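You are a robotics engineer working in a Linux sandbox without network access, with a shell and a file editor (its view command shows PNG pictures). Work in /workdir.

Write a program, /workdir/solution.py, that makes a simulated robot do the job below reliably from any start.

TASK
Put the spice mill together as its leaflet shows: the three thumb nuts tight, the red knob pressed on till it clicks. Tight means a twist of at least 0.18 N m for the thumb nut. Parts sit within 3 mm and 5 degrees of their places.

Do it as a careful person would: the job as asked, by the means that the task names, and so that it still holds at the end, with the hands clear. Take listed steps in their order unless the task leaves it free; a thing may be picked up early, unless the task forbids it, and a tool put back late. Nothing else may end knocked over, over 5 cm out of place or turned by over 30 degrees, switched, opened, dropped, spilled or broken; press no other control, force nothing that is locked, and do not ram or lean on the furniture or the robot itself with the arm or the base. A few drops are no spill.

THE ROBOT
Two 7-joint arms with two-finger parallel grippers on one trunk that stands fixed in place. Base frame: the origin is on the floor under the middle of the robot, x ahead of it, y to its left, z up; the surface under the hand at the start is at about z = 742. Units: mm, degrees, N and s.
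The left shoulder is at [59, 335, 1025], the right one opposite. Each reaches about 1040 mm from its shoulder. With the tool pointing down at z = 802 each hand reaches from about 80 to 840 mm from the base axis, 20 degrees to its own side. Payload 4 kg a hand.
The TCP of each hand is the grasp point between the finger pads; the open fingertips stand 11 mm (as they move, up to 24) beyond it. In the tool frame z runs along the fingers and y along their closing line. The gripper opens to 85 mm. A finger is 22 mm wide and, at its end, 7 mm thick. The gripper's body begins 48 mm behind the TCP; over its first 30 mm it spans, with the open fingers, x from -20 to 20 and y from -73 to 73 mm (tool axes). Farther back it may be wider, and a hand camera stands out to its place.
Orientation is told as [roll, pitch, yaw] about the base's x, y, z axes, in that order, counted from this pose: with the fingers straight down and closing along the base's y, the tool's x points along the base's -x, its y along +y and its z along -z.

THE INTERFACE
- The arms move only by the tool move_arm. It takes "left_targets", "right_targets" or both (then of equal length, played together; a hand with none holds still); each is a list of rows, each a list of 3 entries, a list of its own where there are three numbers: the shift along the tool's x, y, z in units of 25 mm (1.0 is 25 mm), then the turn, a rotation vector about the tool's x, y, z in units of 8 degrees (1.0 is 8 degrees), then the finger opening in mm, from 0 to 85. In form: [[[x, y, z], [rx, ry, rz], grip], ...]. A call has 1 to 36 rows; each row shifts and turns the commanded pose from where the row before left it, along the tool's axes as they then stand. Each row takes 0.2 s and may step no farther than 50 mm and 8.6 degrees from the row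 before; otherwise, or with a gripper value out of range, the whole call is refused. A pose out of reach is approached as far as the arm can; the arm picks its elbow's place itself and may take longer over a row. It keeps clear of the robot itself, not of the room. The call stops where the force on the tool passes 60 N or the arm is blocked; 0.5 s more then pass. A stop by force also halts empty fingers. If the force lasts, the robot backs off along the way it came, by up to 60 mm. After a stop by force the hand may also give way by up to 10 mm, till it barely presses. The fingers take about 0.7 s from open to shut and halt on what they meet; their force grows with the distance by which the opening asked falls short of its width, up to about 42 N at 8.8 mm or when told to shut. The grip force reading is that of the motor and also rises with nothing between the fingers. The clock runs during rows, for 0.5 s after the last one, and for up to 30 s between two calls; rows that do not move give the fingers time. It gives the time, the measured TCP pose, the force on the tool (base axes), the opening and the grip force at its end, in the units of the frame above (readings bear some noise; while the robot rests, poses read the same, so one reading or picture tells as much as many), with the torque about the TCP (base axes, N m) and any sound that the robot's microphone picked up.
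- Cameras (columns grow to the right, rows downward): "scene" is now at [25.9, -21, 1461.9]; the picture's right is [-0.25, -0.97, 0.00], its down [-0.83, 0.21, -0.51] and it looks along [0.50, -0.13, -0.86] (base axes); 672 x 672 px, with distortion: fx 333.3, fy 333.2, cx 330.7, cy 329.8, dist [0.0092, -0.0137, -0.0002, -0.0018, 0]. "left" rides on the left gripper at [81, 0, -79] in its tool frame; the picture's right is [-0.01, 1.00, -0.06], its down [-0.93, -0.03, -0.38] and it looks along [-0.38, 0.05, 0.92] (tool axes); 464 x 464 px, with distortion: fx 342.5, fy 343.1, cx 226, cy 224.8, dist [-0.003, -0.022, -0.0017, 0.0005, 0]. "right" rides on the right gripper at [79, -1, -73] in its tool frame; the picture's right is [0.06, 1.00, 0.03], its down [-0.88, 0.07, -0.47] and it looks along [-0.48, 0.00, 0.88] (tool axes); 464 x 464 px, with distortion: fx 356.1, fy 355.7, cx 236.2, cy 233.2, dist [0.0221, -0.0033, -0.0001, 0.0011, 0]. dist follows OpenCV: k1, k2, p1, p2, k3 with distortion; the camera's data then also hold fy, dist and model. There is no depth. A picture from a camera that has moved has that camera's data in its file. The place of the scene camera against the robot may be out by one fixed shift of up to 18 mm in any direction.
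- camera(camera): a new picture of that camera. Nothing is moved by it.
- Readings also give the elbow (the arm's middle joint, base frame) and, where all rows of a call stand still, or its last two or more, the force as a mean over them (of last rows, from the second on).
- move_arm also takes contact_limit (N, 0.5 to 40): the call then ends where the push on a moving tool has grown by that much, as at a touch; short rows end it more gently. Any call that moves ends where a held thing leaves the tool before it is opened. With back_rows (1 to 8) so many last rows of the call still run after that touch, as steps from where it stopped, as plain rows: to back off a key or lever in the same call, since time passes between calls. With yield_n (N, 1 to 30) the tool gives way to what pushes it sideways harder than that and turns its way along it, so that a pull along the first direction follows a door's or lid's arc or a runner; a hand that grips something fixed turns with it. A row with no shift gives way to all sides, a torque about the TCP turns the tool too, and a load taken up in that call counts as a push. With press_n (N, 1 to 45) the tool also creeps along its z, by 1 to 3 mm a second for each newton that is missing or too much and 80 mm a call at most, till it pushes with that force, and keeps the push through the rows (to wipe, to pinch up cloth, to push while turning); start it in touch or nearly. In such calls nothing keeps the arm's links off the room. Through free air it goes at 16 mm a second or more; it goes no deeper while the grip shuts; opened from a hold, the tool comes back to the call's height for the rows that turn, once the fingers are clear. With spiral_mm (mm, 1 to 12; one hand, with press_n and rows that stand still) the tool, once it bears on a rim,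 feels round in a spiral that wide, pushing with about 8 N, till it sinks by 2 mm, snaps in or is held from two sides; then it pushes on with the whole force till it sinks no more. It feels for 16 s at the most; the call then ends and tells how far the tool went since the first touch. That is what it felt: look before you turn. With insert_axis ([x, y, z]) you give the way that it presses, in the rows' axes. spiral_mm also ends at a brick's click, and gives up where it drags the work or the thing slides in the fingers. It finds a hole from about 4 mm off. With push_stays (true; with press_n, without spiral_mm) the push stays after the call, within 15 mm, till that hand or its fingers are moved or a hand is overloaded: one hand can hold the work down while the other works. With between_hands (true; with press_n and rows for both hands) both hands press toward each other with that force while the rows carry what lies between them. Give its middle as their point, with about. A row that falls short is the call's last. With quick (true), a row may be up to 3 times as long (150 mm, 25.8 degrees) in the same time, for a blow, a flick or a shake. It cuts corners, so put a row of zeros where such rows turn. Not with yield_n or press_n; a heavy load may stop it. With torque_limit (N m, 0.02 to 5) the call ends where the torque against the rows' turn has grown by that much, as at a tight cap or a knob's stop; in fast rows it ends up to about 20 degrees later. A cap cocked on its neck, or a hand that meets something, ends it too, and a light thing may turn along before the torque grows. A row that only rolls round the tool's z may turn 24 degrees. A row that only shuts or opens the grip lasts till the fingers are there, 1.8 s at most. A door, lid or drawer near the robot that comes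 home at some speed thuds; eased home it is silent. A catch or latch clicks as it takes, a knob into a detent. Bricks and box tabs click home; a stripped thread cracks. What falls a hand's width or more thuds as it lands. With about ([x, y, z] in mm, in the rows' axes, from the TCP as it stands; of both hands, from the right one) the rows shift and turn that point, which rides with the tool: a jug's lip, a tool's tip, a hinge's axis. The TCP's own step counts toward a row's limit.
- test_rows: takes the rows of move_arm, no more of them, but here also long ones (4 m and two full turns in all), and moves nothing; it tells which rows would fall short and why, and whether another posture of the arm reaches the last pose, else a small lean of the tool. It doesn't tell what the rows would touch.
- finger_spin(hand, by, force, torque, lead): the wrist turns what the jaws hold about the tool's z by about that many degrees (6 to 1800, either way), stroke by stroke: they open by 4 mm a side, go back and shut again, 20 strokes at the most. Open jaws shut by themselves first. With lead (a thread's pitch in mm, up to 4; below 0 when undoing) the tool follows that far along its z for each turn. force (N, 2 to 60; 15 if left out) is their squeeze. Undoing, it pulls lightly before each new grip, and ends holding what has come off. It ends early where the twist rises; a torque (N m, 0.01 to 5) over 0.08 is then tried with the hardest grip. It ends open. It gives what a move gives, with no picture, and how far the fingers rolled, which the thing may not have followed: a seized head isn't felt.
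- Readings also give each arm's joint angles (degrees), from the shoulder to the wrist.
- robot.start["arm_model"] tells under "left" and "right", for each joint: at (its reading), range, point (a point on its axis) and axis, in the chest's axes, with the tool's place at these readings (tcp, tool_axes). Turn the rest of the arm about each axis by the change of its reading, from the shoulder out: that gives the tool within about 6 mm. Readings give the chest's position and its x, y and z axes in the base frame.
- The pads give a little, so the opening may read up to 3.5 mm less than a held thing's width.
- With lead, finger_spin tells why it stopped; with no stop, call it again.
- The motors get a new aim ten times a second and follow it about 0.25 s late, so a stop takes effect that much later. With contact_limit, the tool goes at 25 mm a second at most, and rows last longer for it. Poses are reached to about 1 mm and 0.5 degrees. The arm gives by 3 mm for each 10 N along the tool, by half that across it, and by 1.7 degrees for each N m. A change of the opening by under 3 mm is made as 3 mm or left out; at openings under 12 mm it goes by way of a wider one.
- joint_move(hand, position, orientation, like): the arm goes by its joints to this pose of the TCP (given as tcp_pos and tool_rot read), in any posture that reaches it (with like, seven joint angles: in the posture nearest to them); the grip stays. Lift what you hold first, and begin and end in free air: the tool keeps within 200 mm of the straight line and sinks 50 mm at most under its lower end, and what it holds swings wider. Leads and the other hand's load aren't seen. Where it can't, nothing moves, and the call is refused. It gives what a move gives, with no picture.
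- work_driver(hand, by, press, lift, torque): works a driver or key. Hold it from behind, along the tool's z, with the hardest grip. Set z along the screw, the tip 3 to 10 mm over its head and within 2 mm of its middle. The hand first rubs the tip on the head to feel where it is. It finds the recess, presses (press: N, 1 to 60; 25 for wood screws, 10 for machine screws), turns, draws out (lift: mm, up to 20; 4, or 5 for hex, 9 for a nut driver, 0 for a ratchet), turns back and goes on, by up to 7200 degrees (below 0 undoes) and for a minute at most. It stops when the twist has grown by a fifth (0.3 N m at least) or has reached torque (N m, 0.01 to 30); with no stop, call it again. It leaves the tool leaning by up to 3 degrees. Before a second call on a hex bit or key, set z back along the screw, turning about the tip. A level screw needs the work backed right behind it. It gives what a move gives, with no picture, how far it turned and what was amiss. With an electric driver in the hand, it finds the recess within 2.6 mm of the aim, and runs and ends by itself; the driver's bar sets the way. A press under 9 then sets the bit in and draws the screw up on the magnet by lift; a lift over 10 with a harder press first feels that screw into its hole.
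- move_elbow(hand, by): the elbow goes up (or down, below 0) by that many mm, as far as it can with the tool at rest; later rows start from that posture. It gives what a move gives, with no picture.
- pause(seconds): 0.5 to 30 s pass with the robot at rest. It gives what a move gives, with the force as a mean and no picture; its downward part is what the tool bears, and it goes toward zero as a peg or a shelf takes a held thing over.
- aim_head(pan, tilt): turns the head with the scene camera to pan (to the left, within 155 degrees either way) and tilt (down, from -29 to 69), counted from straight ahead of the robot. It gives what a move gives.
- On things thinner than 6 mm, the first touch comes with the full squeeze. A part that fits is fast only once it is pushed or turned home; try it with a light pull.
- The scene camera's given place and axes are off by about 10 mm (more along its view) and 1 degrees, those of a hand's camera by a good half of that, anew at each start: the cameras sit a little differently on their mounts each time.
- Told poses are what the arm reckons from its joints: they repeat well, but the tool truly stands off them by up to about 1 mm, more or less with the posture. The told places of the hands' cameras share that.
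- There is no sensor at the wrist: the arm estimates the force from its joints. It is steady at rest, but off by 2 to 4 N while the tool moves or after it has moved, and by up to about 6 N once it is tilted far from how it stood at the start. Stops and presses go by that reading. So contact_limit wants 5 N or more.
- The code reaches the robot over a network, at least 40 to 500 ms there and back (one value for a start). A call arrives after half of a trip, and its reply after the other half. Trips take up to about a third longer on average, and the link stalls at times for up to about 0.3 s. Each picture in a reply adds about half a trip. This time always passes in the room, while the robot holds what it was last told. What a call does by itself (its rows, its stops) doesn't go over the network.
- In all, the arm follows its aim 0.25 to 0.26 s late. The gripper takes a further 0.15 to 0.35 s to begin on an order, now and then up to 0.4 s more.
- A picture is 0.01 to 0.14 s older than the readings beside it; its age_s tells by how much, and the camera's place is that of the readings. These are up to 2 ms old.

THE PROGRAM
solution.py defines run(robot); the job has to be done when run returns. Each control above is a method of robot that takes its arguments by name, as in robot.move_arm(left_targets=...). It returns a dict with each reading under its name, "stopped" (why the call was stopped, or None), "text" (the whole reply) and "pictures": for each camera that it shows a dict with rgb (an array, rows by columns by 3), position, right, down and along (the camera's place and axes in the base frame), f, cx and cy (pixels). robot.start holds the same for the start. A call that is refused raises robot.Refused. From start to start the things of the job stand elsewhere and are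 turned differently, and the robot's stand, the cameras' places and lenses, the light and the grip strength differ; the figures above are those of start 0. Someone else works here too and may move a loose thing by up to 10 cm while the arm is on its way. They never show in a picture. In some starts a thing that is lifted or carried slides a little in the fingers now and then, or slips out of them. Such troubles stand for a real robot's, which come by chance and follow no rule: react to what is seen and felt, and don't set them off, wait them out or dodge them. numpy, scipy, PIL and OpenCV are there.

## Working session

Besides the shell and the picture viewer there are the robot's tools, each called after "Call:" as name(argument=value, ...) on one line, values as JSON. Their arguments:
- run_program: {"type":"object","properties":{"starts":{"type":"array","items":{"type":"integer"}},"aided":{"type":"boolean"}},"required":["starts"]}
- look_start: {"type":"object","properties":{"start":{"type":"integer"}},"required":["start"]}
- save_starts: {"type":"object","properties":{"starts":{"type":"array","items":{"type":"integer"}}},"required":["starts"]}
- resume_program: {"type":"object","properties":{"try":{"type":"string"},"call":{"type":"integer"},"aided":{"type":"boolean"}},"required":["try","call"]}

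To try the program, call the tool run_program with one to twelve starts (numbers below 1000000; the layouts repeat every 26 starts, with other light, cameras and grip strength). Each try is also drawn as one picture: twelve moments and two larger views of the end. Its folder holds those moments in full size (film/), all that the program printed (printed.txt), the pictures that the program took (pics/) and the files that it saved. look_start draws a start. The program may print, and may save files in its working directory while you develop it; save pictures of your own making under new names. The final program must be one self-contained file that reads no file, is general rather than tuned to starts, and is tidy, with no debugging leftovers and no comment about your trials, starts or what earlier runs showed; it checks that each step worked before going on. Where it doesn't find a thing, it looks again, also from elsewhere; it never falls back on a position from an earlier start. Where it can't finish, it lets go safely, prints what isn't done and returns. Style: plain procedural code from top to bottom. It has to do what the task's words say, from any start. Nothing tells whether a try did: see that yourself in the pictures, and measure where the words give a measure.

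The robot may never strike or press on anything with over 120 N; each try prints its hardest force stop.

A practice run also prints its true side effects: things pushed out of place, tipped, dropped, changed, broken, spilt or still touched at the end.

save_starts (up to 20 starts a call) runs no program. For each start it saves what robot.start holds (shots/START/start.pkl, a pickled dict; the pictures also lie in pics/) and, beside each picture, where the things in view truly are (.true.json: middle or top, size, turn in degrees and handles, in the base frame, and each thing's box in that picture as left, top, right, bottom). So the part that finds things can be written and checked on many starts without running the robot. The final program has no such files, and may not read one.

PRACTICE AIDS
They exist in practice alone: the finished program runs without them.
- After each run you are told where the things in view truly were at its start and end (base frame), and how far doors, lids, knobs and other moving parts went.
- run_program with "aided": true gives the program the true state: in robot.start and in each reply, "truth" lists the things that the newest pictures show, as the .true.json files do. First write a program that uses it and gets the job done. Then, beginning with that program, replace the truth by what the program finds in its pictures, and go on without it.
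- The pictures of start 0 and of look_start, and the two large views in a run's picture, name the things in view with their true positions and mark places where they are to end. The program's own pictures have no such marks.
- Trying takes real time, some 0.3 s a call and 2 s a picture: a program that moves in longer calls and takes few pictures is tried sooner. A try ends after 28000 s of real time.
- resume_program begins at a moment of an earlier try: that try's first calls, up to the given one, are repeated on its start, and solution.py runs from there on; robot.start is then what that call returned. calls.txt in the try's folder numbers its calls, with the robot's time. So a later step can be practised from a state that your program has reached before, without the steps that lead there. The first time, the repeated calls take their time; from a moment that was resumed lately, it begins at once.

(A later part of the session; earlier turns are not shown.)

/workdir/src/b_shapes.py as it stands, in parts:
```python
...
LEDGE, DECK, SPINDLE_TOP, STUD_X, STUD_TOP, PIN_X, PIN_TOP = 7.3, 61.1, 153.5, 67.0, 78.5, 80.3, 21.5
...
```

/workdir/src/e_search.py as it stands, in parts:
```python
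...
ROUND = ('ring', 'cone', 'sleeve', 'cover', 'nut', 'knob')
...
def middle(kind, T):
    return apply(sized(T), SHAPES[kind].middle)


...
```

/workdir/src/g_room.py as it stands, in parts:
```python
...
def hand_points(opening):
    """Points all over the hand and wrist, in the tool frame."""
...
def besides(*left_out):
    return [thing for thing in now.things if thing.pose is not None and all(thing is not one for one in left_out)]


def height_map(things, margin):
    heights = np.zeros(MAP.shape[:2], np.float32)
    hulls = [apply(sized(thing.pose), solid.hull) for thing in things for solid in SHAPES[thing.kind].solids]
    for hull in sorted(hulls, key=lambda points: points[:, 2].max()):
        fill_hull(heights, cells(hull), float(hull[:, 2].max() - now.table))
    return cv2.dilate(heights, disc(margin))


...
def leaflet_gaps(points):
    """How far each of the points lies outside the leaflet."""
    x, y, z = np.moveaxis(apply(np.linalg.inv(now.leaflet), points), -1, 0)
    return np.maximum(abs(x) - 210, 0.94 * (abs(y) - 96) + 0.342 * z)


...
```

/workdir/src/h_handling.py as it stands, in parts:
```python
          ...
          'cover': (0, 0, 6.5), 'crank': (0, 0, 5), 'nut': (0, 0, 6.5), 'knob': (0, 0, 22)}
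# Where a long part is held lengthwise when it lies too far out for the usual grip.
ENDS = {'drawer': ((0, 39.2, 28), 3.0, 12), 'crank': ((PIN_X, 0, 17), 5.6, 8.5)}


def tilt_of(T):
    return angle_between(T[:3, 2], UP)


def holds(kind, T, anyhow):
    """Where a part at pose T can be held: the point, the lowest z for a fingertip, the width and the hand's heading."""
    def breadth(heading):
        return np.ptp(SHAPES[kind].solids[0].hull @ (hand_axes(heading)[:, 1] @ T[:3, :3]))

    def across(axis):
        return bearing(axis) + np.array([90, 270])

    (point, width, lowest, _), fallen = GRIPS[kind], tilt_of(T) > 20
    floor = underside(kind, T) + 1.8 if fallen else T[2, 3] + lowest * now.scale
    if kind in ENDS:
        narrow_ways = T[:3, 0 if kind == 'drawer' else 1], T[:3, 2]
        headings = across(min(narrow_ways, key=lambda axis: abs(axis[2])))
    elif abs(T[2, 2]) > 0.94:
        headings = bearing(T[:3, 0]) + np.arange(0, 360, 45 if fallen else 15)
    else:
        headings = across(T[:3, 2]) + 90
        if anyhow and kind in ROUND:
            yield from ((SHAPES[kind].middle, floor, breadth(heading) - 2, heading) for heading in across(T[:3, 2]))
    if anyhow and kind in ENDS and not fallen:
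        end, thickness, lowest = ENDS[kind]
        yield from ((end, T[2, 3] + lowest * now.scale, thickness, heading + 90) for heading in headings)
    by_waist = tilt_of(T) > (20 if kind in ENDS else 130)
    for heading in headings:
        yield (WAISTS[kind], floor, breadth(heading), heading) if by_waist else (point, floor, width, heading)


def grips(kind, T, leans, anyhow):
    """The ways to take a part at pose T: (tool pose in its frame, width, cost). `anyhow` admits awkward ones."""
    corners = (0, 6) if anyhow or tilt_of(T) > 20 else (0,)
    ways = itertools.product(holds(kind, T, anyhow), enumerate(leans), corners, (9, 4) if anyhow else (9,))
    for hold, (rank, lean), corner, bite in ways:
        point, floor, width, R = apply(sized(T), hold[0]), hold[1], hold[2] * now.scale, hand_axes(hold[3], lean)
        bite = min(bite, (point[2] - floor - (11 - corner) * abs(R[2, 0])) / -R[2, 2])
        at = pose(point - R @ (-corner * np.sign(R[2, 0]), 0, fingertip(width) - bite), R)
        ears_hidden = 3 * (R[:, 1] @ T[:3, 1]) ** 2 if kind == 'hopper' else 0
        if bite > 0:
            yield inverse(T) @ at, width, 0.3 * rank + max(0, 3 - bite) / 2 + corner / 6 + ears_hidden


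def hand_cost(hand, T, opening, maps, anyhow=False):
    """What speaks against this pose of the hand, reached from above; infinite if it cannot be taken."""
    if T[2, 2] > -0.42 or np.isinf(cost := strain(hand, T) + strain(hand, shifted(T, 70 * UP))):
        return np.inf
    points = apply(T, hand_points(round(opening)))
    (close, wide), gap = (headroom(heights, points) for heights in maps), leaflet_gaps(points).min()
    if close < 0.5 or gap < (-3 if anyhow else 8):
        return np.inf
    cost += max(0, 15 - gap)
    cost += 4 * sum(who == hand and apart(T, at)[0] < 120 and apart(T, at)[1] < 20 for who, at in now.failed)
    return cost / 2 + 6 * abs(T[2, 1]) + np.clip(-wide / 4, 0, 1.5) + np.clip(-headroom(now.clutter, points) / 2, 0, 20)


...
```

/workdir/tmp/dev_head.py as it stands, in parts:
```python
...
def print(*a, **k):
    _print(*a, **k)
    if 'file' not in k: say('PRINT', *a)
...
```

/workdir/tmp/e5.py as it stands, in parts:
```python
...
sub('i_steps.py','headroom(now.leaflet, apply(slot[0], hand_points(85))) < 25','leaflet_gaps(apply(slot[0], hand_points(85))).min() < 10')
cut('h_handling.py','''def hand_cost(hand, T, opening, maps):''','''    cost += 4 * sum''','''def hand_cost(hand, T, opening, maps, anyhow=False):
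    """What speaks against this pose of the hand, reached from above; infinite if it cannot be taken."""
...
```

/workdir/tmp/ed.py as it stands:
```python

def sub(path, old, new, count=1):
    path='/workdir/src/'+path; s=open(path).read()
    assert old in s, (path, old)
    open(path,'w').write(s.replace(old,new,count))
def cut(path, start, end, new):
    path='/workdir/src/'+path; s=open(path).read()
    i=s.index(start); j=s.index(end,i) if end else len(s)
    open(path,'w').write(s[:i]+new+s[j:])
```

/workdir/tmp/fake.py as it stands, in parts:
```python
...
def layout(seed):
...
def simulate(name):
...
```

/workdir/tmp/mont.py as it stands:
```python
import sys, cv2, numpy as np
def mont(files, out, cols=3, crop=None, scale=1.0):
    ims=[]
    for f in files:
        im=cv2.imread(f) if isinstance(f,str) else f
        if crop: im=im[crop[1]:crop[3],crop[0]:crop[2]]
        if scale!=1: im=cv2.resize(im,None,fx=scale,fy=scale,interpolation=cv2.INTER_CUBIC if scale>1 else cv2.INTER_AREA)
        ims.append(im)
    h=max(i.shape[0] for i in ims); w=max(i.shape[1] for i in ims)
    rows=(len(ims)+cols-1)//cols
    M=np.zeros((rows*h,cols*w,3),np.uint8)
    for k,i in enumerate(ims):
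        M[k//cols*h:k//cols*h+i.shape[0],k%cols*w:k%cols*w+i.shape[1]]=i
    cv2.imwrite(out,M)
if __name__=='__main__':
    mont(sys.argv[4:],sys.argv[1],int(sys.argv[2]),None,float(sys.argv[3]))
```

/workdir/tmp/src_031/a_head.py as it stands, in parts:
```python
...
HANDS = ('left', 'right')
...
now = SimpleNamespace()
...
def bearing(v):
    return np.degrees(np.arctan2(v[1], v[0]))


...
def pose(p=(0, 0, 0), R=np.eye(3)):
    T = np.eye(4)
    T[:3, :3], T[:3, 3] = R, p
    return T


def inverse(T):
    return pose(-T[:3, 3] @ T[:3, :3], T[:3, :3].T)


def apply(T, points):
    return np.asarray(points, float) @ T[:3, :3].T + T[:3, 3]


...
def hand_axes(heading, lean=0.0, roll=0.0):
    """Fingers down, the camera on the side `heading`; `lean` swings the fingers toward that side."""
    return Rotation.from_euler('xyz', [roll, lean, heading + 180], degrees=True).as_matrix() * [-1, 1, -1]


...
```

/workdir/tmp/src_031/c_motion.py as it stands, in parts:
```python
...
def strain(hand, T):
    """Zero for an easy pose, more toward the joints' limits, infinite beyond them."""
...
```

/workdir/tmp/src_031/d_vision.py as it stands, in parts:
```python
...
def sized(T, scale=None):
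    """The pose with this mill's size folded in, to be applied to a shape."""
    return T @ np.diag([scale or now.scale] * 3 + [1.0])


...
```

```bash
cd /workdir; cat > tmp/v3.py <<'EOF'
__name__='x'
exec(open('/workdir/tmp/fake.py').read())
for seed,kind in ((408,'crank'),(410,'knob')):
    layout(seed); simulate(str(seed))
    k=[t for t in now.things if t.kind==kind][0]; print(k.pose[:3,3],k.pose[:3,0],k.pose[:3,2], 'gap', leaflet_gaps(middle(kind,k.pose)), now.leaflet[:3,3])
    maps=[height_map(besides(k),m) for m in (2,8)]
    for g,w,c in grips(kind,k.pose,(40,50,-30,-40,60,0,22,55,62,15,30,45),True):
      for h in HANDS:
        T=k.pose@g; hc=hand_cost(h,T,w+8,maps,True)
        if np.isfinite(strain(h,T)): print(h,round(bearing(T[:3,0])),round(180-tilt_of(T)),round(w),round(c,1),round(hc,1), round(leaflet_gaps(apply(T,hand_points(round(w+8)))).min()))
EOF
python3 tmp/v3.py | uniq | head -70; python3 tmp/mont.py tmp/m.png 1 1 tmp/fk/408.png tmp/fk/410.png
```

```text
408 FAIL fitting the crank: no hand can get at the crank 9 dra rin con sle hop nut nut cov cov rows 1658 10s
[ 954.42 -369.47  735.06] [-0.96 -0.28  0.  ] [0. 0. 1.] gap 44.440025866658175 [ 924.42 -122.68  735.06]
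right 17 40 22 1.6 inf -24
right 17 50 22 2.2 inf -19
right 17 60 22 3.5 inf -15
right 17 55 22 4.2 inf -17
right 17 62 22 4.7 inf -14
right 17 45 22 5.1 inf -21
right -163 40 22 2.5 inf -24
410 FAIL pressing the knob on: no hand can get at the knob 13 dra dra rin con sle hop nut nut cov cra cra nut nut rows 2339 27s
[950.48 357.59 756.92] [-0.15 -0.07 -0.99] [-0.9  -0.39  0.17] gap 78.48574357558795 [919.31  61.46 747.7 ]
left 24 40 25 0.0 inf -18
left 24 40 25 1.0 inf -16
left 24 40 25 1.0 inf -17
left 24 50 25 0.3 inf -22
left 24 50 25 1.3 inf -20
left 24 50 25 1.3 inf -21
left 24 60 25 1.2 inf -24
left 24 60 25 2.2 inf -23
left 24 60 25 2.2 inf -24
left 24 55 25 2.1 inf -23
left 24 55 25 3.1 inf -21
left 24 55 25 3.1 inf -22
left 24 62 25 2.4 inf -24
left 24 62 25 3.4 inf -23
left 24 62 25 3.4 inf -24
left 24 45 25 3.3 inf -20
left 24 45 25 4.3 inf -18
left 24 45 25 4.3 inf -19
left -156 40 25 0.9 inf -18
left -156 40 25 1.9 inf -16
left -156 40 25 1.9 inf -17
```

View /workdir/tmp/m.png

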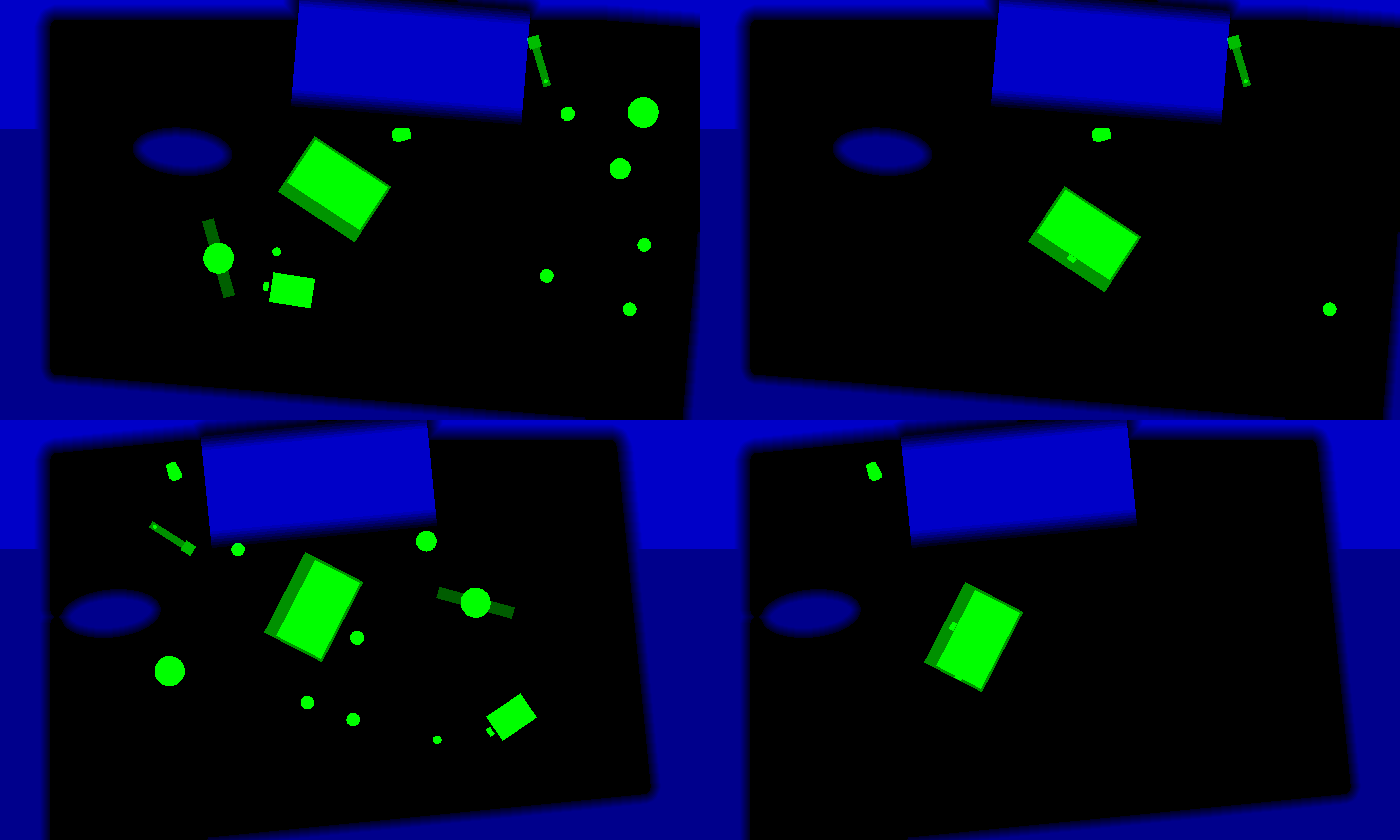

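```bash
cd /workdir/tmp && python3 - <<'EOF'
from ed import *
sub('h_handling.py',"""# Where a long part is held lengthwise when it lies too far out for the usual grip.
ENDS = {'drawer': ((0, 39.2, 28), 3.0, 12), 'crank': ((PIN_X, 0, 17), 5.6, 8.5)}
""","""# Where a long part is held when it lies too far out for the usual grip, and by how much the hand is turned for it.
ENDS = {'drawer': [((0, 39.2, 28), 3.0, 12, 90)],
        'crank': [((PIN_X, 0, 17), 5.6, 8.5, 90), ((PIN_X, 0, 5), 13.2, 1.5, 0)]}
""")
sub('h_handling.py',"""    if anyhow and kind in ENDS and not fallen:
        end, thickness, lowest = ENDS[kind]
        yield from ((end, T[2, 3] + lowest * now.scale, thickness, heading + 90) for heading in headings)
""","""    if anyhow and not fallen:
        for (end, thickness, lowest, twist), heading in itertools.product(ENDS.get(kind, []), headings):
            yield end, T[2, 3] + lowest * now.scale, thickness, heading + twist
""")
sub('h_handling.py',"""    ways = itertools.product(holds(kind, T, anyhow), enumerate(leans), corners, (9, 4) if anyhow else (9,))
    for hold, (rank, lean), corner, bite in ways:
        point, floor, width, R = apply(sized(T), hold[0]), hold[1], hold[2] * now.scale, hand_axes(hold[3], lean)
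""","""    skews = (0, -18, 18) if anyhow and kind in ROUND and abs(T[2, 2]) < 0.5 else (0,)
    ways = itertools.product(holds(kind, T, anyhow), enumerate(leans), corners, (9, 4) if anyhow else (9,), skews)
    for (point, floor, width, heading), (rank, lean), corner, bite, skew in ways:
        point, width, R = apply(sized(T), point), width * now.scale, hand_axes(heading + skew, lean)
""")
sub('h_handling.py',"""            yield inverse(T) @ at, width, 0.3 * rank + max(0, 3 - bite) / 2 + corner / 6 + ears_hidden
""","""            yield inverse(T) @ at, width, 0.3 * rank + max(0, 3 - bite) / 2 + corner / 6 + abs(skew) / 3 + ears_hidden
""")
EOF
cd ..; (timeout 560 python3 tmp/fake.py 310 315 81 408 410 $(seq 430 445) > tmp/f1.txt &  timeout 560 python3 tmp/fake.py runs/034_start13 runs/034_start14 runs/034_start16 $(seq 446 470) > tmp/f2.txt; wait); cat tmp/f1.txt tmp/f2.txt | cut -c1-200
```

```text
310 ok 15 cov cra dra rin con sle hop nut nut cov cra nut nut kno60 kno rows 2600 10s
315 ok 17 dra dra rin con sle hop nut nut nut cov cov cra nut nut kno60 kno kno rows 2740 11s
81 ok 12 dra rin con sle hop nut nut cov cra nut kno kno rows 2424 9s
408 ok 14 dra rin con sle hop nut nut cov cov cra45 cra nut kno50 kno rows 2581 9s
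410 ok 15 dra dra rin con sle hop nut nut cov cra cra nut nut kno kno rows 2638 13s
430 ok 12 dra rin con sle hop nut nut cov cra nut kno kno rows 2269 5s
431 ok 15 dra rin con sle hop nut nut cov cov cra nut nut kno kno kno rows 2696 10s
432 ok 14 dra rin con sle hop nut nut nut cov cra nut nut kno kno rows 2423 6s
433 ok 14 dra rin con sle hop nut nut cov cra nut nut kno kno kno rows 2466 7s
434 ok 13 dra rin con sle hop nut nut cov cra nut nut kno kno rows 2443 6s
435 ok 14 dra rin con sle hop nut nut cov cra nut nut kno kno kno rows 2669 10s
436 ok 15 cov dra rin con sle hop nut nut cov cra nut nut kno kno kno rows 2598 9s
437 ok 15 con dra rin con sle hop nut nut cov cov cra nut nut kno kno rows 2564 6s
438 FAIL fitting the crank: no hand can get at the crank 10 dra dra rin con sle hop nut nut nut cov rows 1748 11s
439 ok 14 dra dra rin con sle hop nut nut cov cra cra nut kno kno rows 2617 9s
440 ok 13 dra rin con sle hop nut nut cov cra nut nut kno kno rows 2333 4s
441 ok 13 dra rin con sle hop nut nut cov cra nut nut kno kno rows 2311 5s
442 ok 14 dra rin con sle hop nut nut nut cov cra nut nut kno kno rows 2413 7s
443 ok 15 nut dra rin con sle hop nut nut cov cov cra nut kno kno kno rows 2757 9s
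444 ok 15 hop dra rin con sle hop nut nut cov cra nut nut kno kno kno rows 2835 8s
445 ok 16 kno dra dra rin con sle hop nut nut cov cov cra nut nut kno kno rows 2808 26s
034_start13 ok 12 dra rin con sle hop nut nut cov cra nut kno kno rows 2239 5s
034_start14 ok 13 dra rin con sle45 sle hop nut nut cov cra nut kno kno rows 2385 8s
034_start16 ok 15 cov dra dra rin con sle hop nut nut cov cra nut kno kno kno rows 2679 8s
446 ok 15 hop dra rin con sle hop nut nut nut cov cra nut nut kno kno rows 2801 7s 
     limit| right [ 528. -196.  833.] l370 [ 12.  30.   0. 122. -62.   8.  76.] @stack/thread_on/carry/travel [fitting the cone]
447 ok 15 dra dra rin con sle hop nut nut nut cov cra nut nut kno kno rows 2747 7s
448 ok 15 hop dra dra rin con sle hop nut nut cov cra nut nut kno kno rows 2632 6s
449 ok 13 dra rin con sle hop nut nut cov cra cra nut kno kno rows 2514 12s
450 ok 18 cra nut dra dra rin con sle hop nut nut nut cov cra nut nut kno kno kno rows 2941 8s
451 ok 17 nut dra rin con sle hop nut nut nut cov cra cra nut nut kno kno kno rows 2844 14s
452 ok 14 dra rin con sle hop nut nut cov cra cra nut nut kno kno rows 2536 7s 
     limit| left [564. 154. 817.] l413 [ 17.  36.   0. 114. -34.   7.  43.] @stack/thread_on/carry/travel [fitting the sleeve]
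453 ok 13 dra rin con sle hop nut nut cov cra nut nut kno kno rows 2447 10s
454 ok 15 dra45 dra rin con sle hop nut nut nut cov cra nut45 nut kno kno rows 2522 7s
455 ok 13 dra rin con sle hop nut nut cov cra nut nut kno50 kno rows 2380 10s
456 ok 13 dra rin con sle hop nut nut cov cra cra nut kno kno rows 2429 5s
457 ok 14 dra rin con sle hop nut nut cov cra nut nut kno kno kno rows 2630 9s
458 ok 16 dra dra rin con sle hop nut nut nut nut cov cra nut nut kno kno rows 2858 11s
459 ok 13 dra rin con sle hop nut nut cov cra nut nut kno kno rows 2488 5s
460 ok 14 dra rin con sle hop nut nut cov cra nut nut kno kno kno rows 2725 22s 
     hit tent| -9 at [839. 252. 800.] @click_knob/set_knob/fetch/shift/take/take/grasp/ease [pressing the knob on]
461 ok 13 dra rin con sle hop nut nut cov cra nut nut kno50 kno rows 2527 5s
462 ok 14 sle dra rin con sle hop nut nut cov cra nut nut kno kno rows 2680 6s
463 ok 14 dra rin con sle hop nut nut nut cov cra nut nut kno kno rows 2458 5s 
     limit| right [ 547. -342.  874.] l368 [  -1.   24.    0.  122.   -5.    7. -125.] @click_knob/set_knob/fetch/shift/take/take/grasp/travel [pressing the knob on]
464 ok 14 dra rin con sle hop nut nut cov cov cra nut nut kno kno rows 2625 7s
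465 ok 12 dra rin con sle hop nut nut cov cra nut kno kno rows 2454 5s 
     limit| right [ 518. -167.  815.] l376 [ 18.  33.   0. 121. -46.   6.  55.] @stack/thread_on/carry/travel [fitting the sleeve]
466 ok 15 dra dra rin con sle hop nut nut nut cov cra nut nut kno kno rows 2654 8s
467 ok 16 cra dra rin con sle hop nut nut nut cov cra nut nut kno kno kno rows 2793 24s 
     limit| left [734. 292. 800.] l502 [  0.  48.   0.  95. -74.   8. 116.] @click_knob/set_knob/fetch/shift/set_down/carry/travel [pressing the knob on]
468 ok 14 dra rin con sle hop nut nut nut cov cra nut45 nut kno kno rows 2526 7s
469 ok 14 dra dra rin con sle hop nut nut cov cra nut nut kno kno rows 2482 9s
470 ok 14 dra rin con sle hop nut nut nut cov cra nut nut kno kno rows 2661 6s 
     limit| right [ 655. -387.  791.] l433 [  -7.   43.    0.  109. -145.    6.  108.] @click_knob/set_knob/fetch/shift/set_down/carry/travel [pressing the knob on]
```

```bash
cd /workdir; sed -i "s/((408,'crank'),(410,'knob'))/((438,'crank'),)/" tmp/v3.py; python3 tmp/v3.py | uniq | head -40; python3 tmp/fake.py -v 460 | tail -7; python3 tmp/mont.py tmp/m.png 1 1 tmp/fk/438.png tmp/fk/460.png
```

```text
438 FAIL fitting the crank: no hand can get at the crank 10 dra dra rin con sle hop nut nut nut cov rows 1748 11s
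[868.89 336.34 744.01] [0.88 0.47 0.  ] [0. 0. 1.] gap 42.530542987473666 [973.91  94.61 744.01]
left -152 40 14 3.1 inf -25
left 28 40 14 2.2 inf -25
left 28 45 14 5.7 inf -27
left -152 30 23 1.8 inf -9
left -152 40 23 2.4 inf -5
left 28 40 23 1.5 inf -5
left 28 50 23 2.1 inf -5
left 28 60 23 3.3 inf -5
left 28 22 23 3.0 inf -9
left 28 22 23 2.8 inf -14
left 28 55 23 4.1 inf -5
left 28 62 23 4.6 inf -5
left 28 30 23 4.2 inf -9
left 28 45 23 5.0 inf -5
   crank 5.2579177706369125e-15
take knob left [827.17 248.49 755.41] lean 30.000000198478403 heading -164.75860870818087 cost 32.68715461054398 to [592.42  59.93 755.91]
take knob left [592.44  59.87 755.41] lean 40.00000013656489 heading 14.999999999999977 cost 0.42456121685021686 to [580.    54.   747.26]
take knob right [580.    54.   746.76] lean 12.000000539110914 heading 45.00000000000001 cost 0.3000000000000001 to [590.35 -82.77 876.01]
   left 4.547473508864641e-13
460 ok 14 dra rin con sle hop nut nut cov cra nut nut kno kno kno rows 2725 22s 
     hit tent| -9 at [839. 252. 800.] @click_knob/set_knob/fetch/shift/take/take/grasp/ease [pressing the knob on]
```

View /workdir/tmp/m.png

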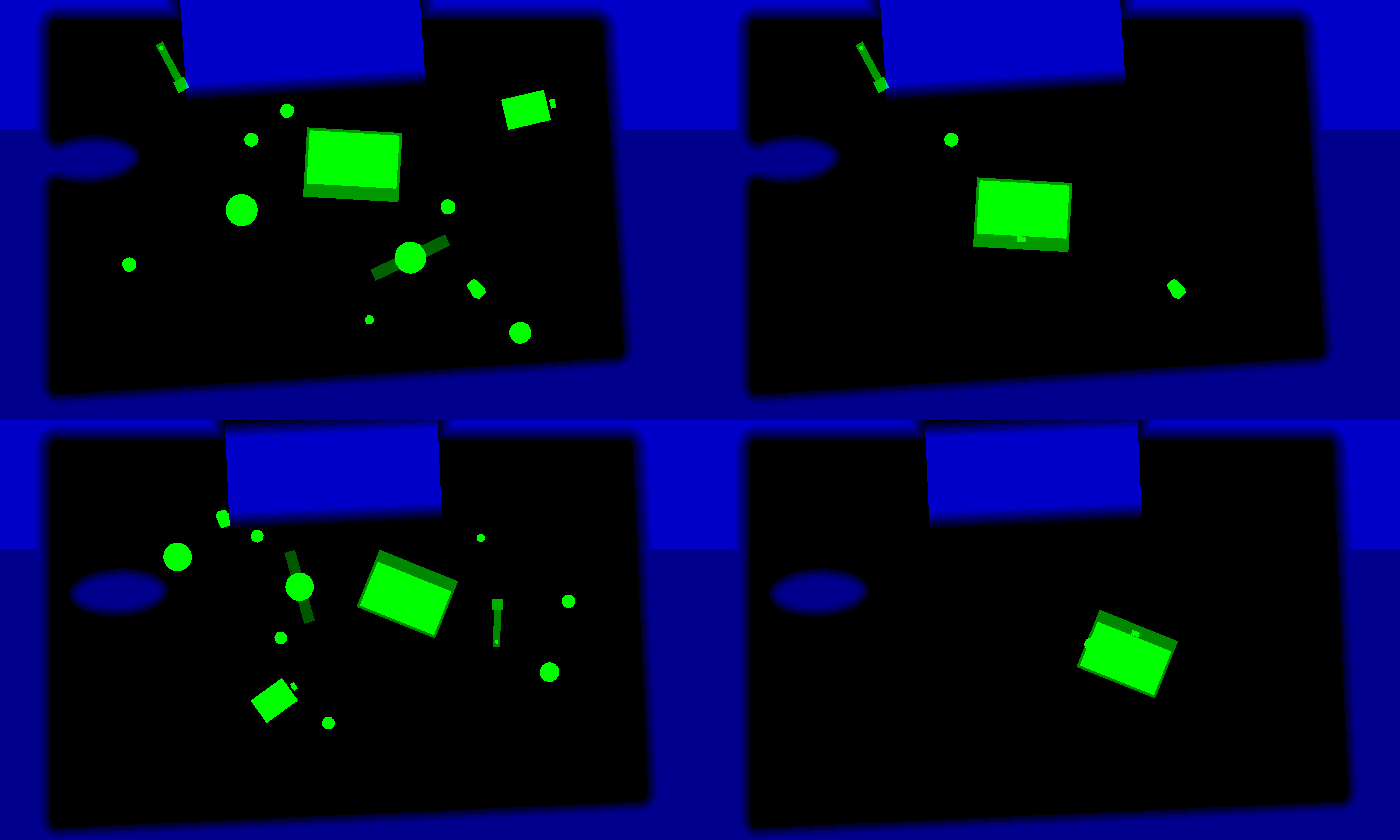

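```bash
cd /workdir; sed -i 's/gap < (-3 if anyhow else 8)/gap < (-6 if anyhow else 8)/' src/h_handling.py; cat tmp/final.sh; sh tmp/final.sh; wc solution.py
```

```text
#!/bin/sh
cd /workdir && cat src/*.py | grep -v '^ *say(' > solution.py && python3 -m py_compile solution.py && python3 tmp/lint.py
unused globals {'run'}
unused in no_cost {'hand', 'at'}
long [] lines 1909
[]
 1909 11209 86273 solution.py
```

Call:
run_program(starts=[15])

```text
start 15: the program ran to its end; ended at 1753 s after 639 calls; force stops 0; side effects: none; picture: runs/035_start15/film.png
truly, at the start (base frame, mm): spice mill body middle [504.0, -98.0, 822.0], turned -13.0 degrees; mill drawer middle [422.0, -286.0, 761.0], turned 46.0 degrees; grinding ring middle [457.0, -211.0, 753.0], turned -40.0 degrees; grinding cone middle [728.0, -174.0, 759.0], turned -143.0 degrees; brass hopper middle [693.0, -412.0, 771.0], turned -101.0 degrees; spindle sleeve middle [702.0, 73.0, 764.0], turned -150.0 degrees; hopper cover middle [934.0, -19.0, 753.0], turned 81.0 degrees; crank middle [660.0, -600.0, 755.0], turned 155.0 degrees; thumb nut middle [614.0, -195.0, 751.0], turned -172.0 degrees; thumb nut middle [497.0, 107.0, 751.0], turned 123.0 degrees; thumb nut middle [539.0, -333.0, 751.0], turned -141.0 degrees; crank knob middle [728.0, -228.0, 756.0], turned -108.0 degrees; red napkin middle [685.0, 187.0, 768.0], its own corners [[736.0, 277.0, 745.0], [664.0, 218.0, 744.0], [666.0, 75.0, 744.0], [741.0, 225.0, 744.0]], 17% lying open; spice mill leaflet middle [881.0, -283.0, 867.0], turned -89.0 degrees
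truly, at the end (base frame, mm): spice mill body middle [461.0, 1.0, 822.0], turned -21.0 degrees; mill drawer middle [460.0, -2.0, 769.0], turned -21.0 degrees; brass hopper middle [465.0, 10.0, 835.0], turned -21.0 degrees; hopper cover middle [465.0, 11.0, 866.0], turned -24.0 degrees; crank middle [502.0, -4.0, 889.0], turned -21.0 degrees; thumb nut middle [529.0, -14.0, 819.0], turned 120.0 degrees; thumb nut middle [401.0, 35.0, 819.0], turned 95.0 degrees; thumb nut middle [465.0, 11.0, 895.0], turned -143.0 degrees; crank knob middle [541.0, -19.0, 903.0], turned 144.0 degrees
The mill is put together: the three nuts are tight and the knob has clicked.
```

View /workdir/runs/035_start15/film.png

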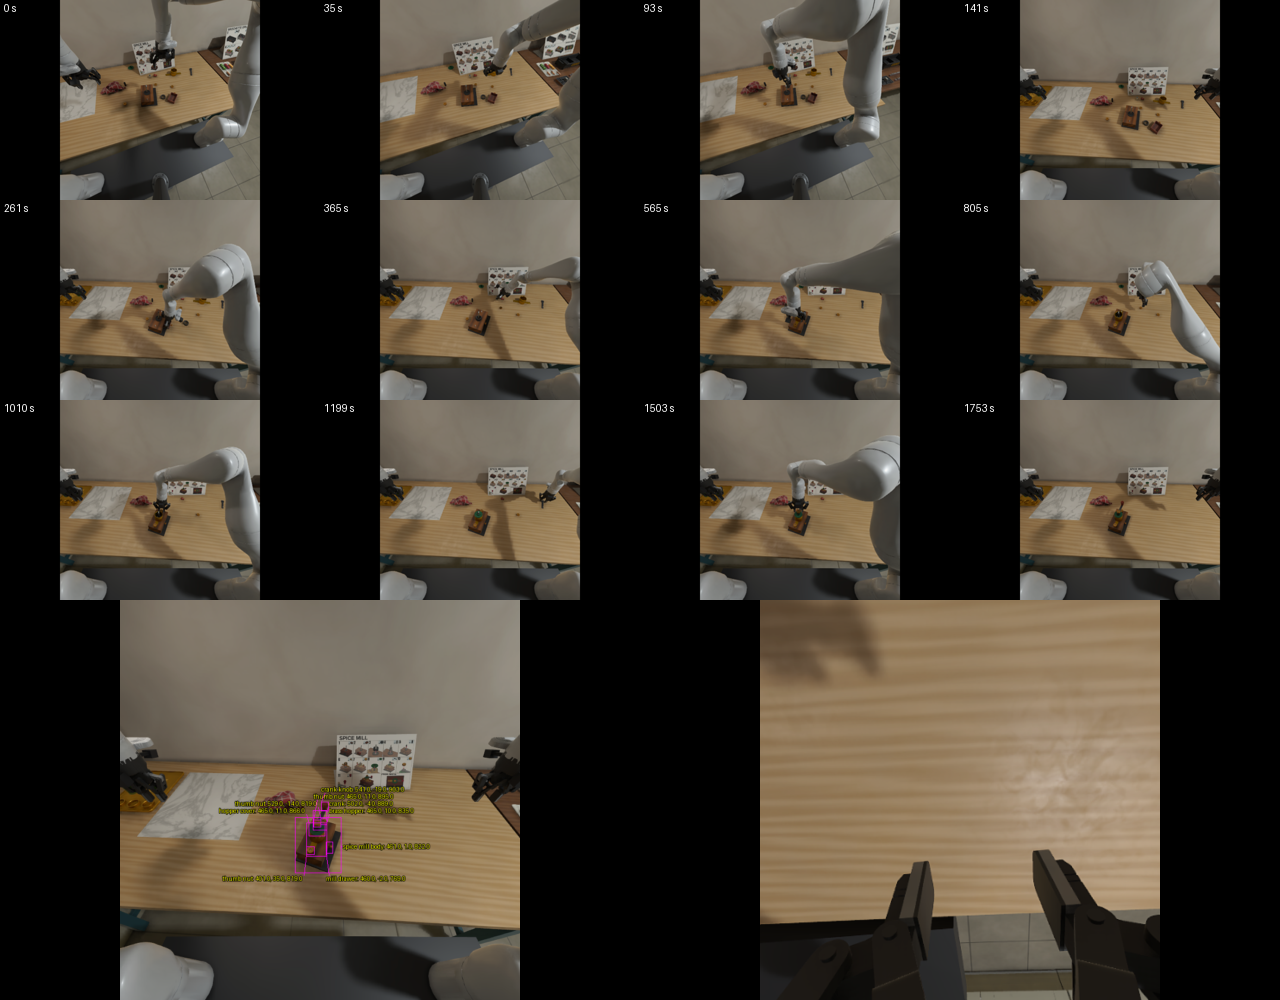

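```bash
cd /workdir; cp solution.py tmp/final_035.py; rm -rf tmp/src_035; cp -r src tmp/src_035; cat runs/035_start15/printed.txt; ls runs/035_start15
```

```text
The mill is put together: the three nuts are tight and the knob has clicked.
calls.txt
film
film.png
pics
printed.txt
solution.py
```

Call:
run_program(starts=[19,20,21,22,23,24,25])

```text
start 19: the program ran to its end; ended at 1796 s after 661 calls; force stops 0; side effects: none; picture: runs/036_start19/film.png
truly, at the start (base frame, mm): spice mill body middle [436.0, -138.0, 821.0], turned -135.0 degrees; mill drawer middle [621.0, -97.0, 760.0], turned -84.0 degrees; grinding ring middle [545.0, -349.0, 752.0], turned 118.0 degrees; grinding cone middle [774.0, 32.0, 758.0], turned -110.0 degrees; brass hopper middle [750.0, -415.0, 771.0], turned 119.0 degrees; spindle sleeve middle [600.0, -163.0, 763.0], turned 3.0 degrees; hopper cover middle [480.0, 151.0, 752.0], turned 22.0 degrees; crank middle [726.0, -250.0, 754.0], turned -115.0 degrees; thumb nut middle [480.0, -330.0, 750.0], turned 107.0 degrees; thumb nut middle [717.0, 45.0, 750.0], turned -6.0 degrees; thumb nut middle [591.0, -248.0, 750.0], turned -69.0 degrees; crank knob middle [699.0, 223.0, 755.0], turned -9.0 degrees; red napkin middle [650.0, 325.0, 767.0], its own corners [[693.0, 419.0, 744.0], [626.0, 353.0, 743.0], [641.0, 211.0, 743.0], [702.0, 367.0, 743.0]], 17% lying open
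truly, at the end (base frame, mm): spice mill body middle [436.0, -139.0, 821.0], turned -135.0 degrees; mill drawer middle [434.0, -137.0, 768.0], turned -135.0 degrees; brass hopper middle [443.0, -145.0, 834.0], turned 45.0 degrees; hopper cover middle [443.0, -146.0, 866.0], turned 97.0 degrees; crank middle [415.0, -174.0, 888.0], turned -136.0 degrees; thumb nut middle [395.0, -194.0, 818.0], turned -126.0 degrees; thumb nut middle [443.0, -146.0, 894.0], turned 91.0 degrees; thumb nut middle [492.0, -98.0, 818.0], turned -46.0 degrees; crank knob middle [386.0, -203.0, 902.0], turned 17.0 degrees; red napkin middle [652.0, 324.0, 763.0], its own corners [[693.0, 419.0, 745.0], [626.0, 353.0, 743.0], [642.0, 211.0, 743.0], [704.0, 370.0, 743.0]], 17% lying open; pepper skewer middle [636.0, -830.0, 758.0], turned -45.0 degrees; charcoal basket middle [436.0, -880.0, 768.0], turned -85.0 degrees
Setback: the drawer is no longer where it was
The mill is put together: the three nuts are tight and the knob has clicked.

start 20: the program ran to its end; ended at 548 s after 284 calls; force stops 0; side effects: none; picture: runs/036_start20/film.png
truly, at the start (base frame, mm): spice mill body middle [641.0, -249.0, 826.0], turned -106.0 degrees; mill drawer middle [537.0, -75.0, 764.0], turned 45.0 degrees; grinding ring middle [549.0, -402.0, 755.0], turned 86.0 degrees; grinding cone middle [659.0, 48.0, 761.0], turned -105.0 degrees; brass hopper middle [683.0, -469.0, 775.0], turned 94.0 degrees; spindle sleeve middle [765.0, -256.0, 767.0], turned -86.0 degrees; hopper cover middle [748.0, -99.0, 756.0], turned 161.0 degrees; crank middle [408.0, -250.0, 757.0], turned 74.0 degrees; thumb nut middle [721.0, 12.0, 753.0], turned 165.0 degrees; thumb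 nut middle [510.0, -264.0, 753.0], turned -7.0 degrees; thumb nut middle [784.0, -383.0, 753.0], turned 75.0 degrees; crank knob middle [422.0, 61.0, 758.0], turned 155.0 degrees
truly, at the end (base frame, mm): spice mill body middle [649.0, -250.0, 826.0], turned -106.0 degrees; mill drawer middle [580.0, -231.0, 772.0], turned -105.0 degrees; grinding ring middle [549.0, -402.0, 755.0], turned 86.0 degrees; grinding cone middle [659.0, 48.0, 761.0], turned -105.0 degrees; brass hopper middle [683.0, -469.0, 775.0], turned 94.0 degrees; spindle sleeve middle [765.0, -256.0, 767.0], turned -86.0 degrees; hopper cover middle [748.0, -99.0, 756.0], turned 161.0 degrees; crank middle [408.0, -250.0, 757.0], turned 74.0 degrees; thumb nut middle [721.0, 12.0, 753.0], turned 165.0 degrees; thumb nut middle [434.0, -108.0, 753.0], turned 25.0 degrees; thumb nut middle [784.0, -383.0, 753.0], turned 75.0 degrees; crank knob middle [422.0, 61.0, 758.0], turned 155.0 degrees
Setback: the drawer does not go in
Setback: the drawer does not go in
Setback: the drawer does not go in
Setback: the drawer does not go in
Setback: the drawer does not go in
Setback: the drawer does not go in
Setback: the drawer does not go in
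Stopped at putting the drawer in: it went wrong too often. Not done: putting the drawer in, fitting the ring, fitting the cone, fitting the sleeve, fitting the hopper, screwing the first nut on, tightening the first nut, screwing the second nut on, tightening the second nut, fitting the cover, fitting the crank, screwing the top nut on, squaring the crank, tightening the top nut, pressing the knob on, checking that the top nut is still tight

start 21: the program ran to its end; ended at 1577 s after 667 calls; force stops 0; side effects: none; picture: runs/036_start21/film.png
truly, at the start (base frame, mm): spice mill body middle [571.0, -82.0, 823.0], turned -80.0 degrees; mill drawer middle [704.0, 36.0, 764.0], turned -104.0 degrees; grinding ring middle [719.0, -481.0, 756.0], turned -153.0 degrees; grinding cone middle [429.0, 204.0, 762.0], turned 19.0 degrees; brass hopper middle [835.0, -345.0, 774.0], turned -41.0 degrees; spindle sleeve middle [726.0, -115.0, 766.0], turned -157.0 degrees; hopper cover middle [857.0, 285.0, 756.0], turned 108.0 degrees; crank middle [637.0, -237.0, 758.0], turned -88.0 degrees; thumb nut middle [602.0, 94.0, 754.0], turned -161.0 degrees; thumb nut middle [508.0, -275.0, 754.0], turned -140.0 degrees; thumb nut middle [600.0, -266.0, 754.0], turned -130.0 degrees; crank knob middle [692.0, -130.0, 759.0], turned -78.0 degrees; red napkin middle [715.0, 375.0, 771.0], its own corners [[762.0, 467.0, 748.0], [692.0, 405.0, 747.0], [701.0, 262.0, 747.0], [769.0, 415.0, 747.0]], 17% lying open
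truly, at the end (base frame, mm): spice mill body middle [570.0, -82.0, 823.0], turned -80.0 degrees; mill drawer middle [567.0, -82.0, 771.0], turned -79.0 degrees; brass hopper middle [580.0, -80.0, 835.0], turned -79.0 degrees; hopper cover middle [580.0, -80.0, 866.0], turned -138.0 degrees; crank middle [587.0, -118.0, 887.0], turned -80.0 degrees; thumb nut middle [580.0, -80.0, 893.0], turned 21.0 degrees; thumb nut middle [592.0, -145.0, 820.0], turned -34.0 degrees; thumb nut middle [568.0, -15.0, 820.0], turned -103.0 degrees; crank knob middle [593.0, -158.0, 901.0], turned -81.0 degrees; red napkin middle [715.0, 375.0, 771.0], its own corners [[762.0, 467.0, 748.0], [692.0, 405.0, 747.0], [701.0, 262.0, 747.0], [769.0, 415.0, 747.0]], 17% lying open; charcoal basket middle [459.0, -840.0, 771.0], turned -103.0 degrees; pepper skewer middle [667.0, -782.0, 762.0], turned -80.0 degrees
Setback: the cone is no longer where it was
Setback: the right hand did not get where it should: stopped in row 4 (right hand): the held thing left the tool; the commanded pose is now the measured one
The mill is put together: the three nuts are tight and the knob has clicked.

start 22: the program ran to its end; ended at 1608 s after 658 calls; force stops 0; side effects: none; picture: runs/036_start22/film.png
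truly, at the start (base frame, mm): spice mill body middle [673.0, -75.0, 806.0], turned 108.0 degrees; mill drawer middle [794.0, 226.0, 749.0], turned 170.0 degrees; grinding ring middle [495.0, 10.0, 742.0], turned 177.0 degrees; grinding cone middle [525.0, 239.0, 747.0], turned 31.0 degrees; brass hopper middle [739.0, -413.0, 759.0], turned 175.0 degrees; spindle sleeve middle [599.0, 62.0, 752.0], turned -52.0 degrees; hopper cover middle [492.0, -145.0, 742.0], turned 23.0 degrees; crank middle [465.0, -258.0, 743.0], turned -104.0 degrees; thumb nut middle [723.0, -232.0, 740.0], turned 43.0 degrees; thumb nut middle [463.0, -71.0, 740.0], turned 19.0 degrees; thumb nut middle [560.0, -315.0, 740.0], turned 144.0 degrees; crank knob middle [721.0, 102.0, 745.0], turned -148.0 degrees; red napkin middle [652.0, 355.0, 758.0], its own corners [[692.0, 451.0, 735.0], [627.0, 383.0, 734.0], [647.0, 242.0, 734.0], [702.0, 400.0, 734.0]], 17% lying open
truly, at the end (base frame, mm): spice mill body middle [589.0, -98.0, 806.0], turned 107.0 degrees; brass hopper middle [580.0, -100.0, 817.0], turned 108.0 degrees; hopper cover middle [581.0, -101.0, 847.0], turned 81.0 degrees; crank middle [569.0, -66.0, 867.0], turned 107.0 degrees; thumb nut middle [580.0, -101.0, 873.0], turned -30.0 degrees; thumb nut middle [561.0, -41.0, 803.0], turned -69.0 degrees; thumb nut middle [599.0, -161.0, 803.0], turned -130.0 degrees; crank knob middle [558.0, -29.0, 881.0], turned 16.0 degrees; red napkin middle [652.0, 355.0, 758.0], its own corners [[692.0, 451.0, 735.0], [627.0, 383.0, 734.0], [647.0, 242.0, 734.0], [702.0, 400.0, 734.0]], 17% lying open; charcoal basket middle [464.0, -849.0, 756.0], turned -84.0 degrees; pepper skewer middle [673.0, -780.0, 748.0], turned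 -93.0 degrees
The mill is put together: the three nuts are tight and the knob has clicked.

start 23: the program ran to its end; ended at 1622 s after 624 calls; force stops 0; side effects: none; picture: runs/036_start23/film.png
truly, at the start (base frame, mm): spice mill body middle [683.0, -128.0, 828.0], turned -75.0 degrees; mill drawer middle [477.0, -19.0, 766.0], turned -67.0 degrees; grinding ring middle [758.0, 48.0, 758.0], turned 3.0 degrees; grinding cone middle [437.0, 114.0, 764.0], turned -16.0 degrees; brass hopper middle [433.0, -133.0, 777.0], turned -7.0 degrees; spindle sleeve middle [569.0, 176.0, 769.0], turned -176.0 degrees; hopper cover middle [662.0, 136.0, 758.0], turned 118.0 degrees; crank middle [380.0, -400.0, 760.0], turned 0.0 degrees; thumb nut middle [572.0, 102.0, 756.0], turned -163.0 degrees; thumb nut middle [535.0, 72.0, 756.0], turned 61.0 degrees; thumb nut middle [601.0, -373.0, 756.0], turned -143.0 degrees; crank knob middle [815.0, 72.0, 761.0], turned 147.0 degrees; red napkin middle [747.0, 330.0, 773.0], its own corners [[805.0, 417.0, 750.0], [728.0, 362.0, 749.0], [721.0, 219.0, 749.0], [806.0, 364.0, 749.0]], 17% lying open; spice mill leaflet middle [929.0, -128.0, 891.0], turned -96.0 degrees
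truly, at the end (base frame, mm): spice mill body middle [510.0, -174.0, 828.0], turned -75.0 degrees; mill drawer middle [507.0, -175.0, 774.0], turned -75.0 degrees; brass hopper middle [520.0, -172.0, 840.0], turned 105.0 degrees; hopper cover middle [520.0, -172.0, 872.0], turned 163.0 degrees; crank middle [530.0, -210.0, 895.0], turned -76.0 degrees; thumb nut middle [520.0, -171.0, 901.0], turned 117.0 degrees; thumb nut middle [502.0, -105.0, 824.0], turned -78.0 degrees; thumb nut middle [537.0, -238.0, 824.0], turned -2.0 degrees; crank knob middle [540.0, -251.0, 909.0], turned 60.0 degrees; pepper skewer middle [542.0, -779.0, 764.0], turned -96.0 degrees; mince skewer middle [537.0, -827.0, 764.0], turned -96.0 degrees; red napkin middle [747.0, 330.0, 773.0], its own corners [[805.0, 417.0, 750.0], [728.0, 362.0, 749.0], [721.0, 219.0, 749.0], [806.0, 364.0, 749.0]], 17% lying open; oblong plate middle [537.0, -827.0, 751.0], turned -96.0 degrees; charcoal basket middle [356.0, -823.0, 772.0], turned -96.0 degrees; chicken skewer middle [532.0, -874.0, 764.0], turned -96.0 degrees
The mill is put together: the three nuts are tight and the knob has clicked.

start 24: the program ran to its end; ended at 1600 s after 657 calls; force stops 0; side effects: none; picture: runs/036_start24/film.png
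truly, at the start (base frame, mm): spice mill body middle [692.0, -55.0, 817.0], turned 29.0 degrees; mill drawer middle [446.0, -19.0, 760.0], turned -140.0 degrees; grinding ring middle [881.0, 261.0, 752.0], turned 106.0 degrees; grinding cone middle [718.0, 182.0, 758.0], turned -156.0 degrees; brass hopper middle [769.0, -248.0, 770.0], turned 110.0 degrees; spindle sleeve middle [824.0, 109.0, 762.0], turned -65.0 degrees; hopper cover middle [524.0, 142.0, 752.0], turned -49.0 degrees; crank middle [464.0, -117.0, 754.0], turned 141.0 degrees; thumb nut middle [647.0, 263.0, 750.0], turned 135.0 degrees; thumb nut middle [569.0, -291.0, 750.0], turned -123.0 degrees; thumb nut middle [619.0, 13.0, 750.0], turned 18.0 degrees; crank knob middle [581.0, 109.0, 755.0], turned -50.0 degrees; red napkin middle [725.0, 429.0, 768.0], its own corners [[769.0, 523.0, 745.0], [702.0, 458.0, 744.0], [716.0, 316.0, 744.0], [778.0, 471.0, 744.0]], 17% lying open
truly, at the end (base frame, mm): spice mill body middle [580.0, -151.0, 817.0], turned 29.0 degrees; brass hopper middle [575.0, -142.0, 829.0], turned 29.0 degrees; hopper cover middle [575.0, -141.0, 858.0], turned 12.0 degrees; crank middle [608.0, -124.0, 880.0], turned 28.0 degrees; thumb nut middle [576.0, -142.0, 885.0], turned -42.0 degrees; thumb nut middle [519.0, -173.0, 814.0], turned -30.0 degrees; thumb nut middle [632.0, -112.0, 814.0], turned 92.0 degrees; crank knob middle [643.0, -106.0, 893.0], turned 134.0 degrees; red napkin middle [725.0, 429.0, 768.0], its own corners [[769.0, 523.0, 745.0], [702.0, 458.0, 744.0], [716.0, 316.0, 744.0], [778.0, 471.0, 744.0]], 17% lying open; charcoal basket middle [508.0, -769.0, 767.0], turned -88.0 degrees; pepper skewer middle [689.0, -686.0, 758.0], turned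 -113.0 degrees; mince skewer middle [687.0, -746.0, 758.0], turned -88.0 degrees; oblong plate middle [687.0, -746.0, 746.0], turned -88.0 degrees; chicken skewer middle [689.0, -794.0, 758.0], turned -88.0 degrees
Setback: the nut is no longer where it was
The mill is put together: the three nuts are tight and the knob has clicked.

start 25: the program ran to its end; ended at 2034 s after 789 calls; force stops 0; side effects: none; picture: runs/036_start25/film.png
truly, at the start (base frame, mm): spice mill body middle [708.0, -57.0, 821.0], turned -94.0 degrees; mill drawer middle [559.0, 17.0, 761.0], turned 33.0 degrees; grinding ring middle [624.0, -253.0, 754.0], turned -36.0 degrees; grinding cone middle [625.0, 118.0, 759.0], turned -4.0 degrees; brass hopper middle [375.0, -303.0, 772.0], turned -141.0 degrees; spindle sleeve middle [470.0, 91.0, 764.0], turned -86.0 degrees; hopper cover middle [360.0, 138.0, 754.0], turned -44.0 degrees; crank middle [699.0, -270.0, 756.0], turned 107.0 degrees; thumb nut middle [561.0, -95.0, 752.0], turned 111.0 degrees; thumb nut middle [598.0, -203.0, 752.0], turned 117.0 degrees; thumb nut middle [445.0, -108.0, 752.0], turned -79.0 degrees; crank knob middle [590.0, 261.0, 757.0], turned -126.0 degrees; red napkin middle [663.0, 388.0, 769.0], its own corners [[706.0, 483.0, 746.0], [639.0, 417.0, 745.0], [655.0, 275.0, 745.0], [715.0, 431.0, 745.0]], 17% lying open
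truly, at the end (base frame, mm): spice mill body middle [599.0, -47.0, 821.0], turned -96.0 degrees; mill drawer middle [596.0, -47.0, 769.0], turned -96.0 degrees; brass hopper middle [609.0, -48.0, 833.0], turned -96.0 degrees; hopper cover middle [610.0, -47.0, 863.0], turned -110.0 degrees; crank middle [604.0, -86.0, 885.0], turned -97.0 degrees; thumb nut middle [609.0, -48.0, 891.0], turned 145.0 degrees; thumb nut middle [616.0, 18.0, 818.0], turned -8.0 degrees; thumb nut middle [602.0, -113.0, 818.0], turned 34.0 degrees; crank knob middle [599.0, -126.0, 899.0], turned -36.0 degrees; red napkin middle [664.0, 388.0, 770.0], its own corners [[707.0, 483.0, 749.0], [639.0, 416.0, 745.0], [654.0, 274.0, 745.0], [716.0, 431.0, 745.0]], 17% lying open; pepper skewer middle [652.0, -760.0, 760.0], turned -55.0 degrees; charcoal basket middle [445.0, -836.0, 768.0], turned -101.0 degrees; mince skewer middle [680.0, -799.0, 760.0], turned -55.0 degrees; oblong plate middle [680.0, -799.0, 748.0], turned -55.0 degrees
Setback: the body is not in the fingers
Setback: the nut is not in the fingers
Setback: the right hand did not get where it should: stopped in row 6 (right hand): the held thing left the tool; the commanded pose is now the measured one
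Setback: the right hand did not get where it should: stopped in row 5 (right hand): the held thing left the tool; the commanded pose is now the measured one
The mill is put together: the three nuts are tight and the knob has clicked.
```

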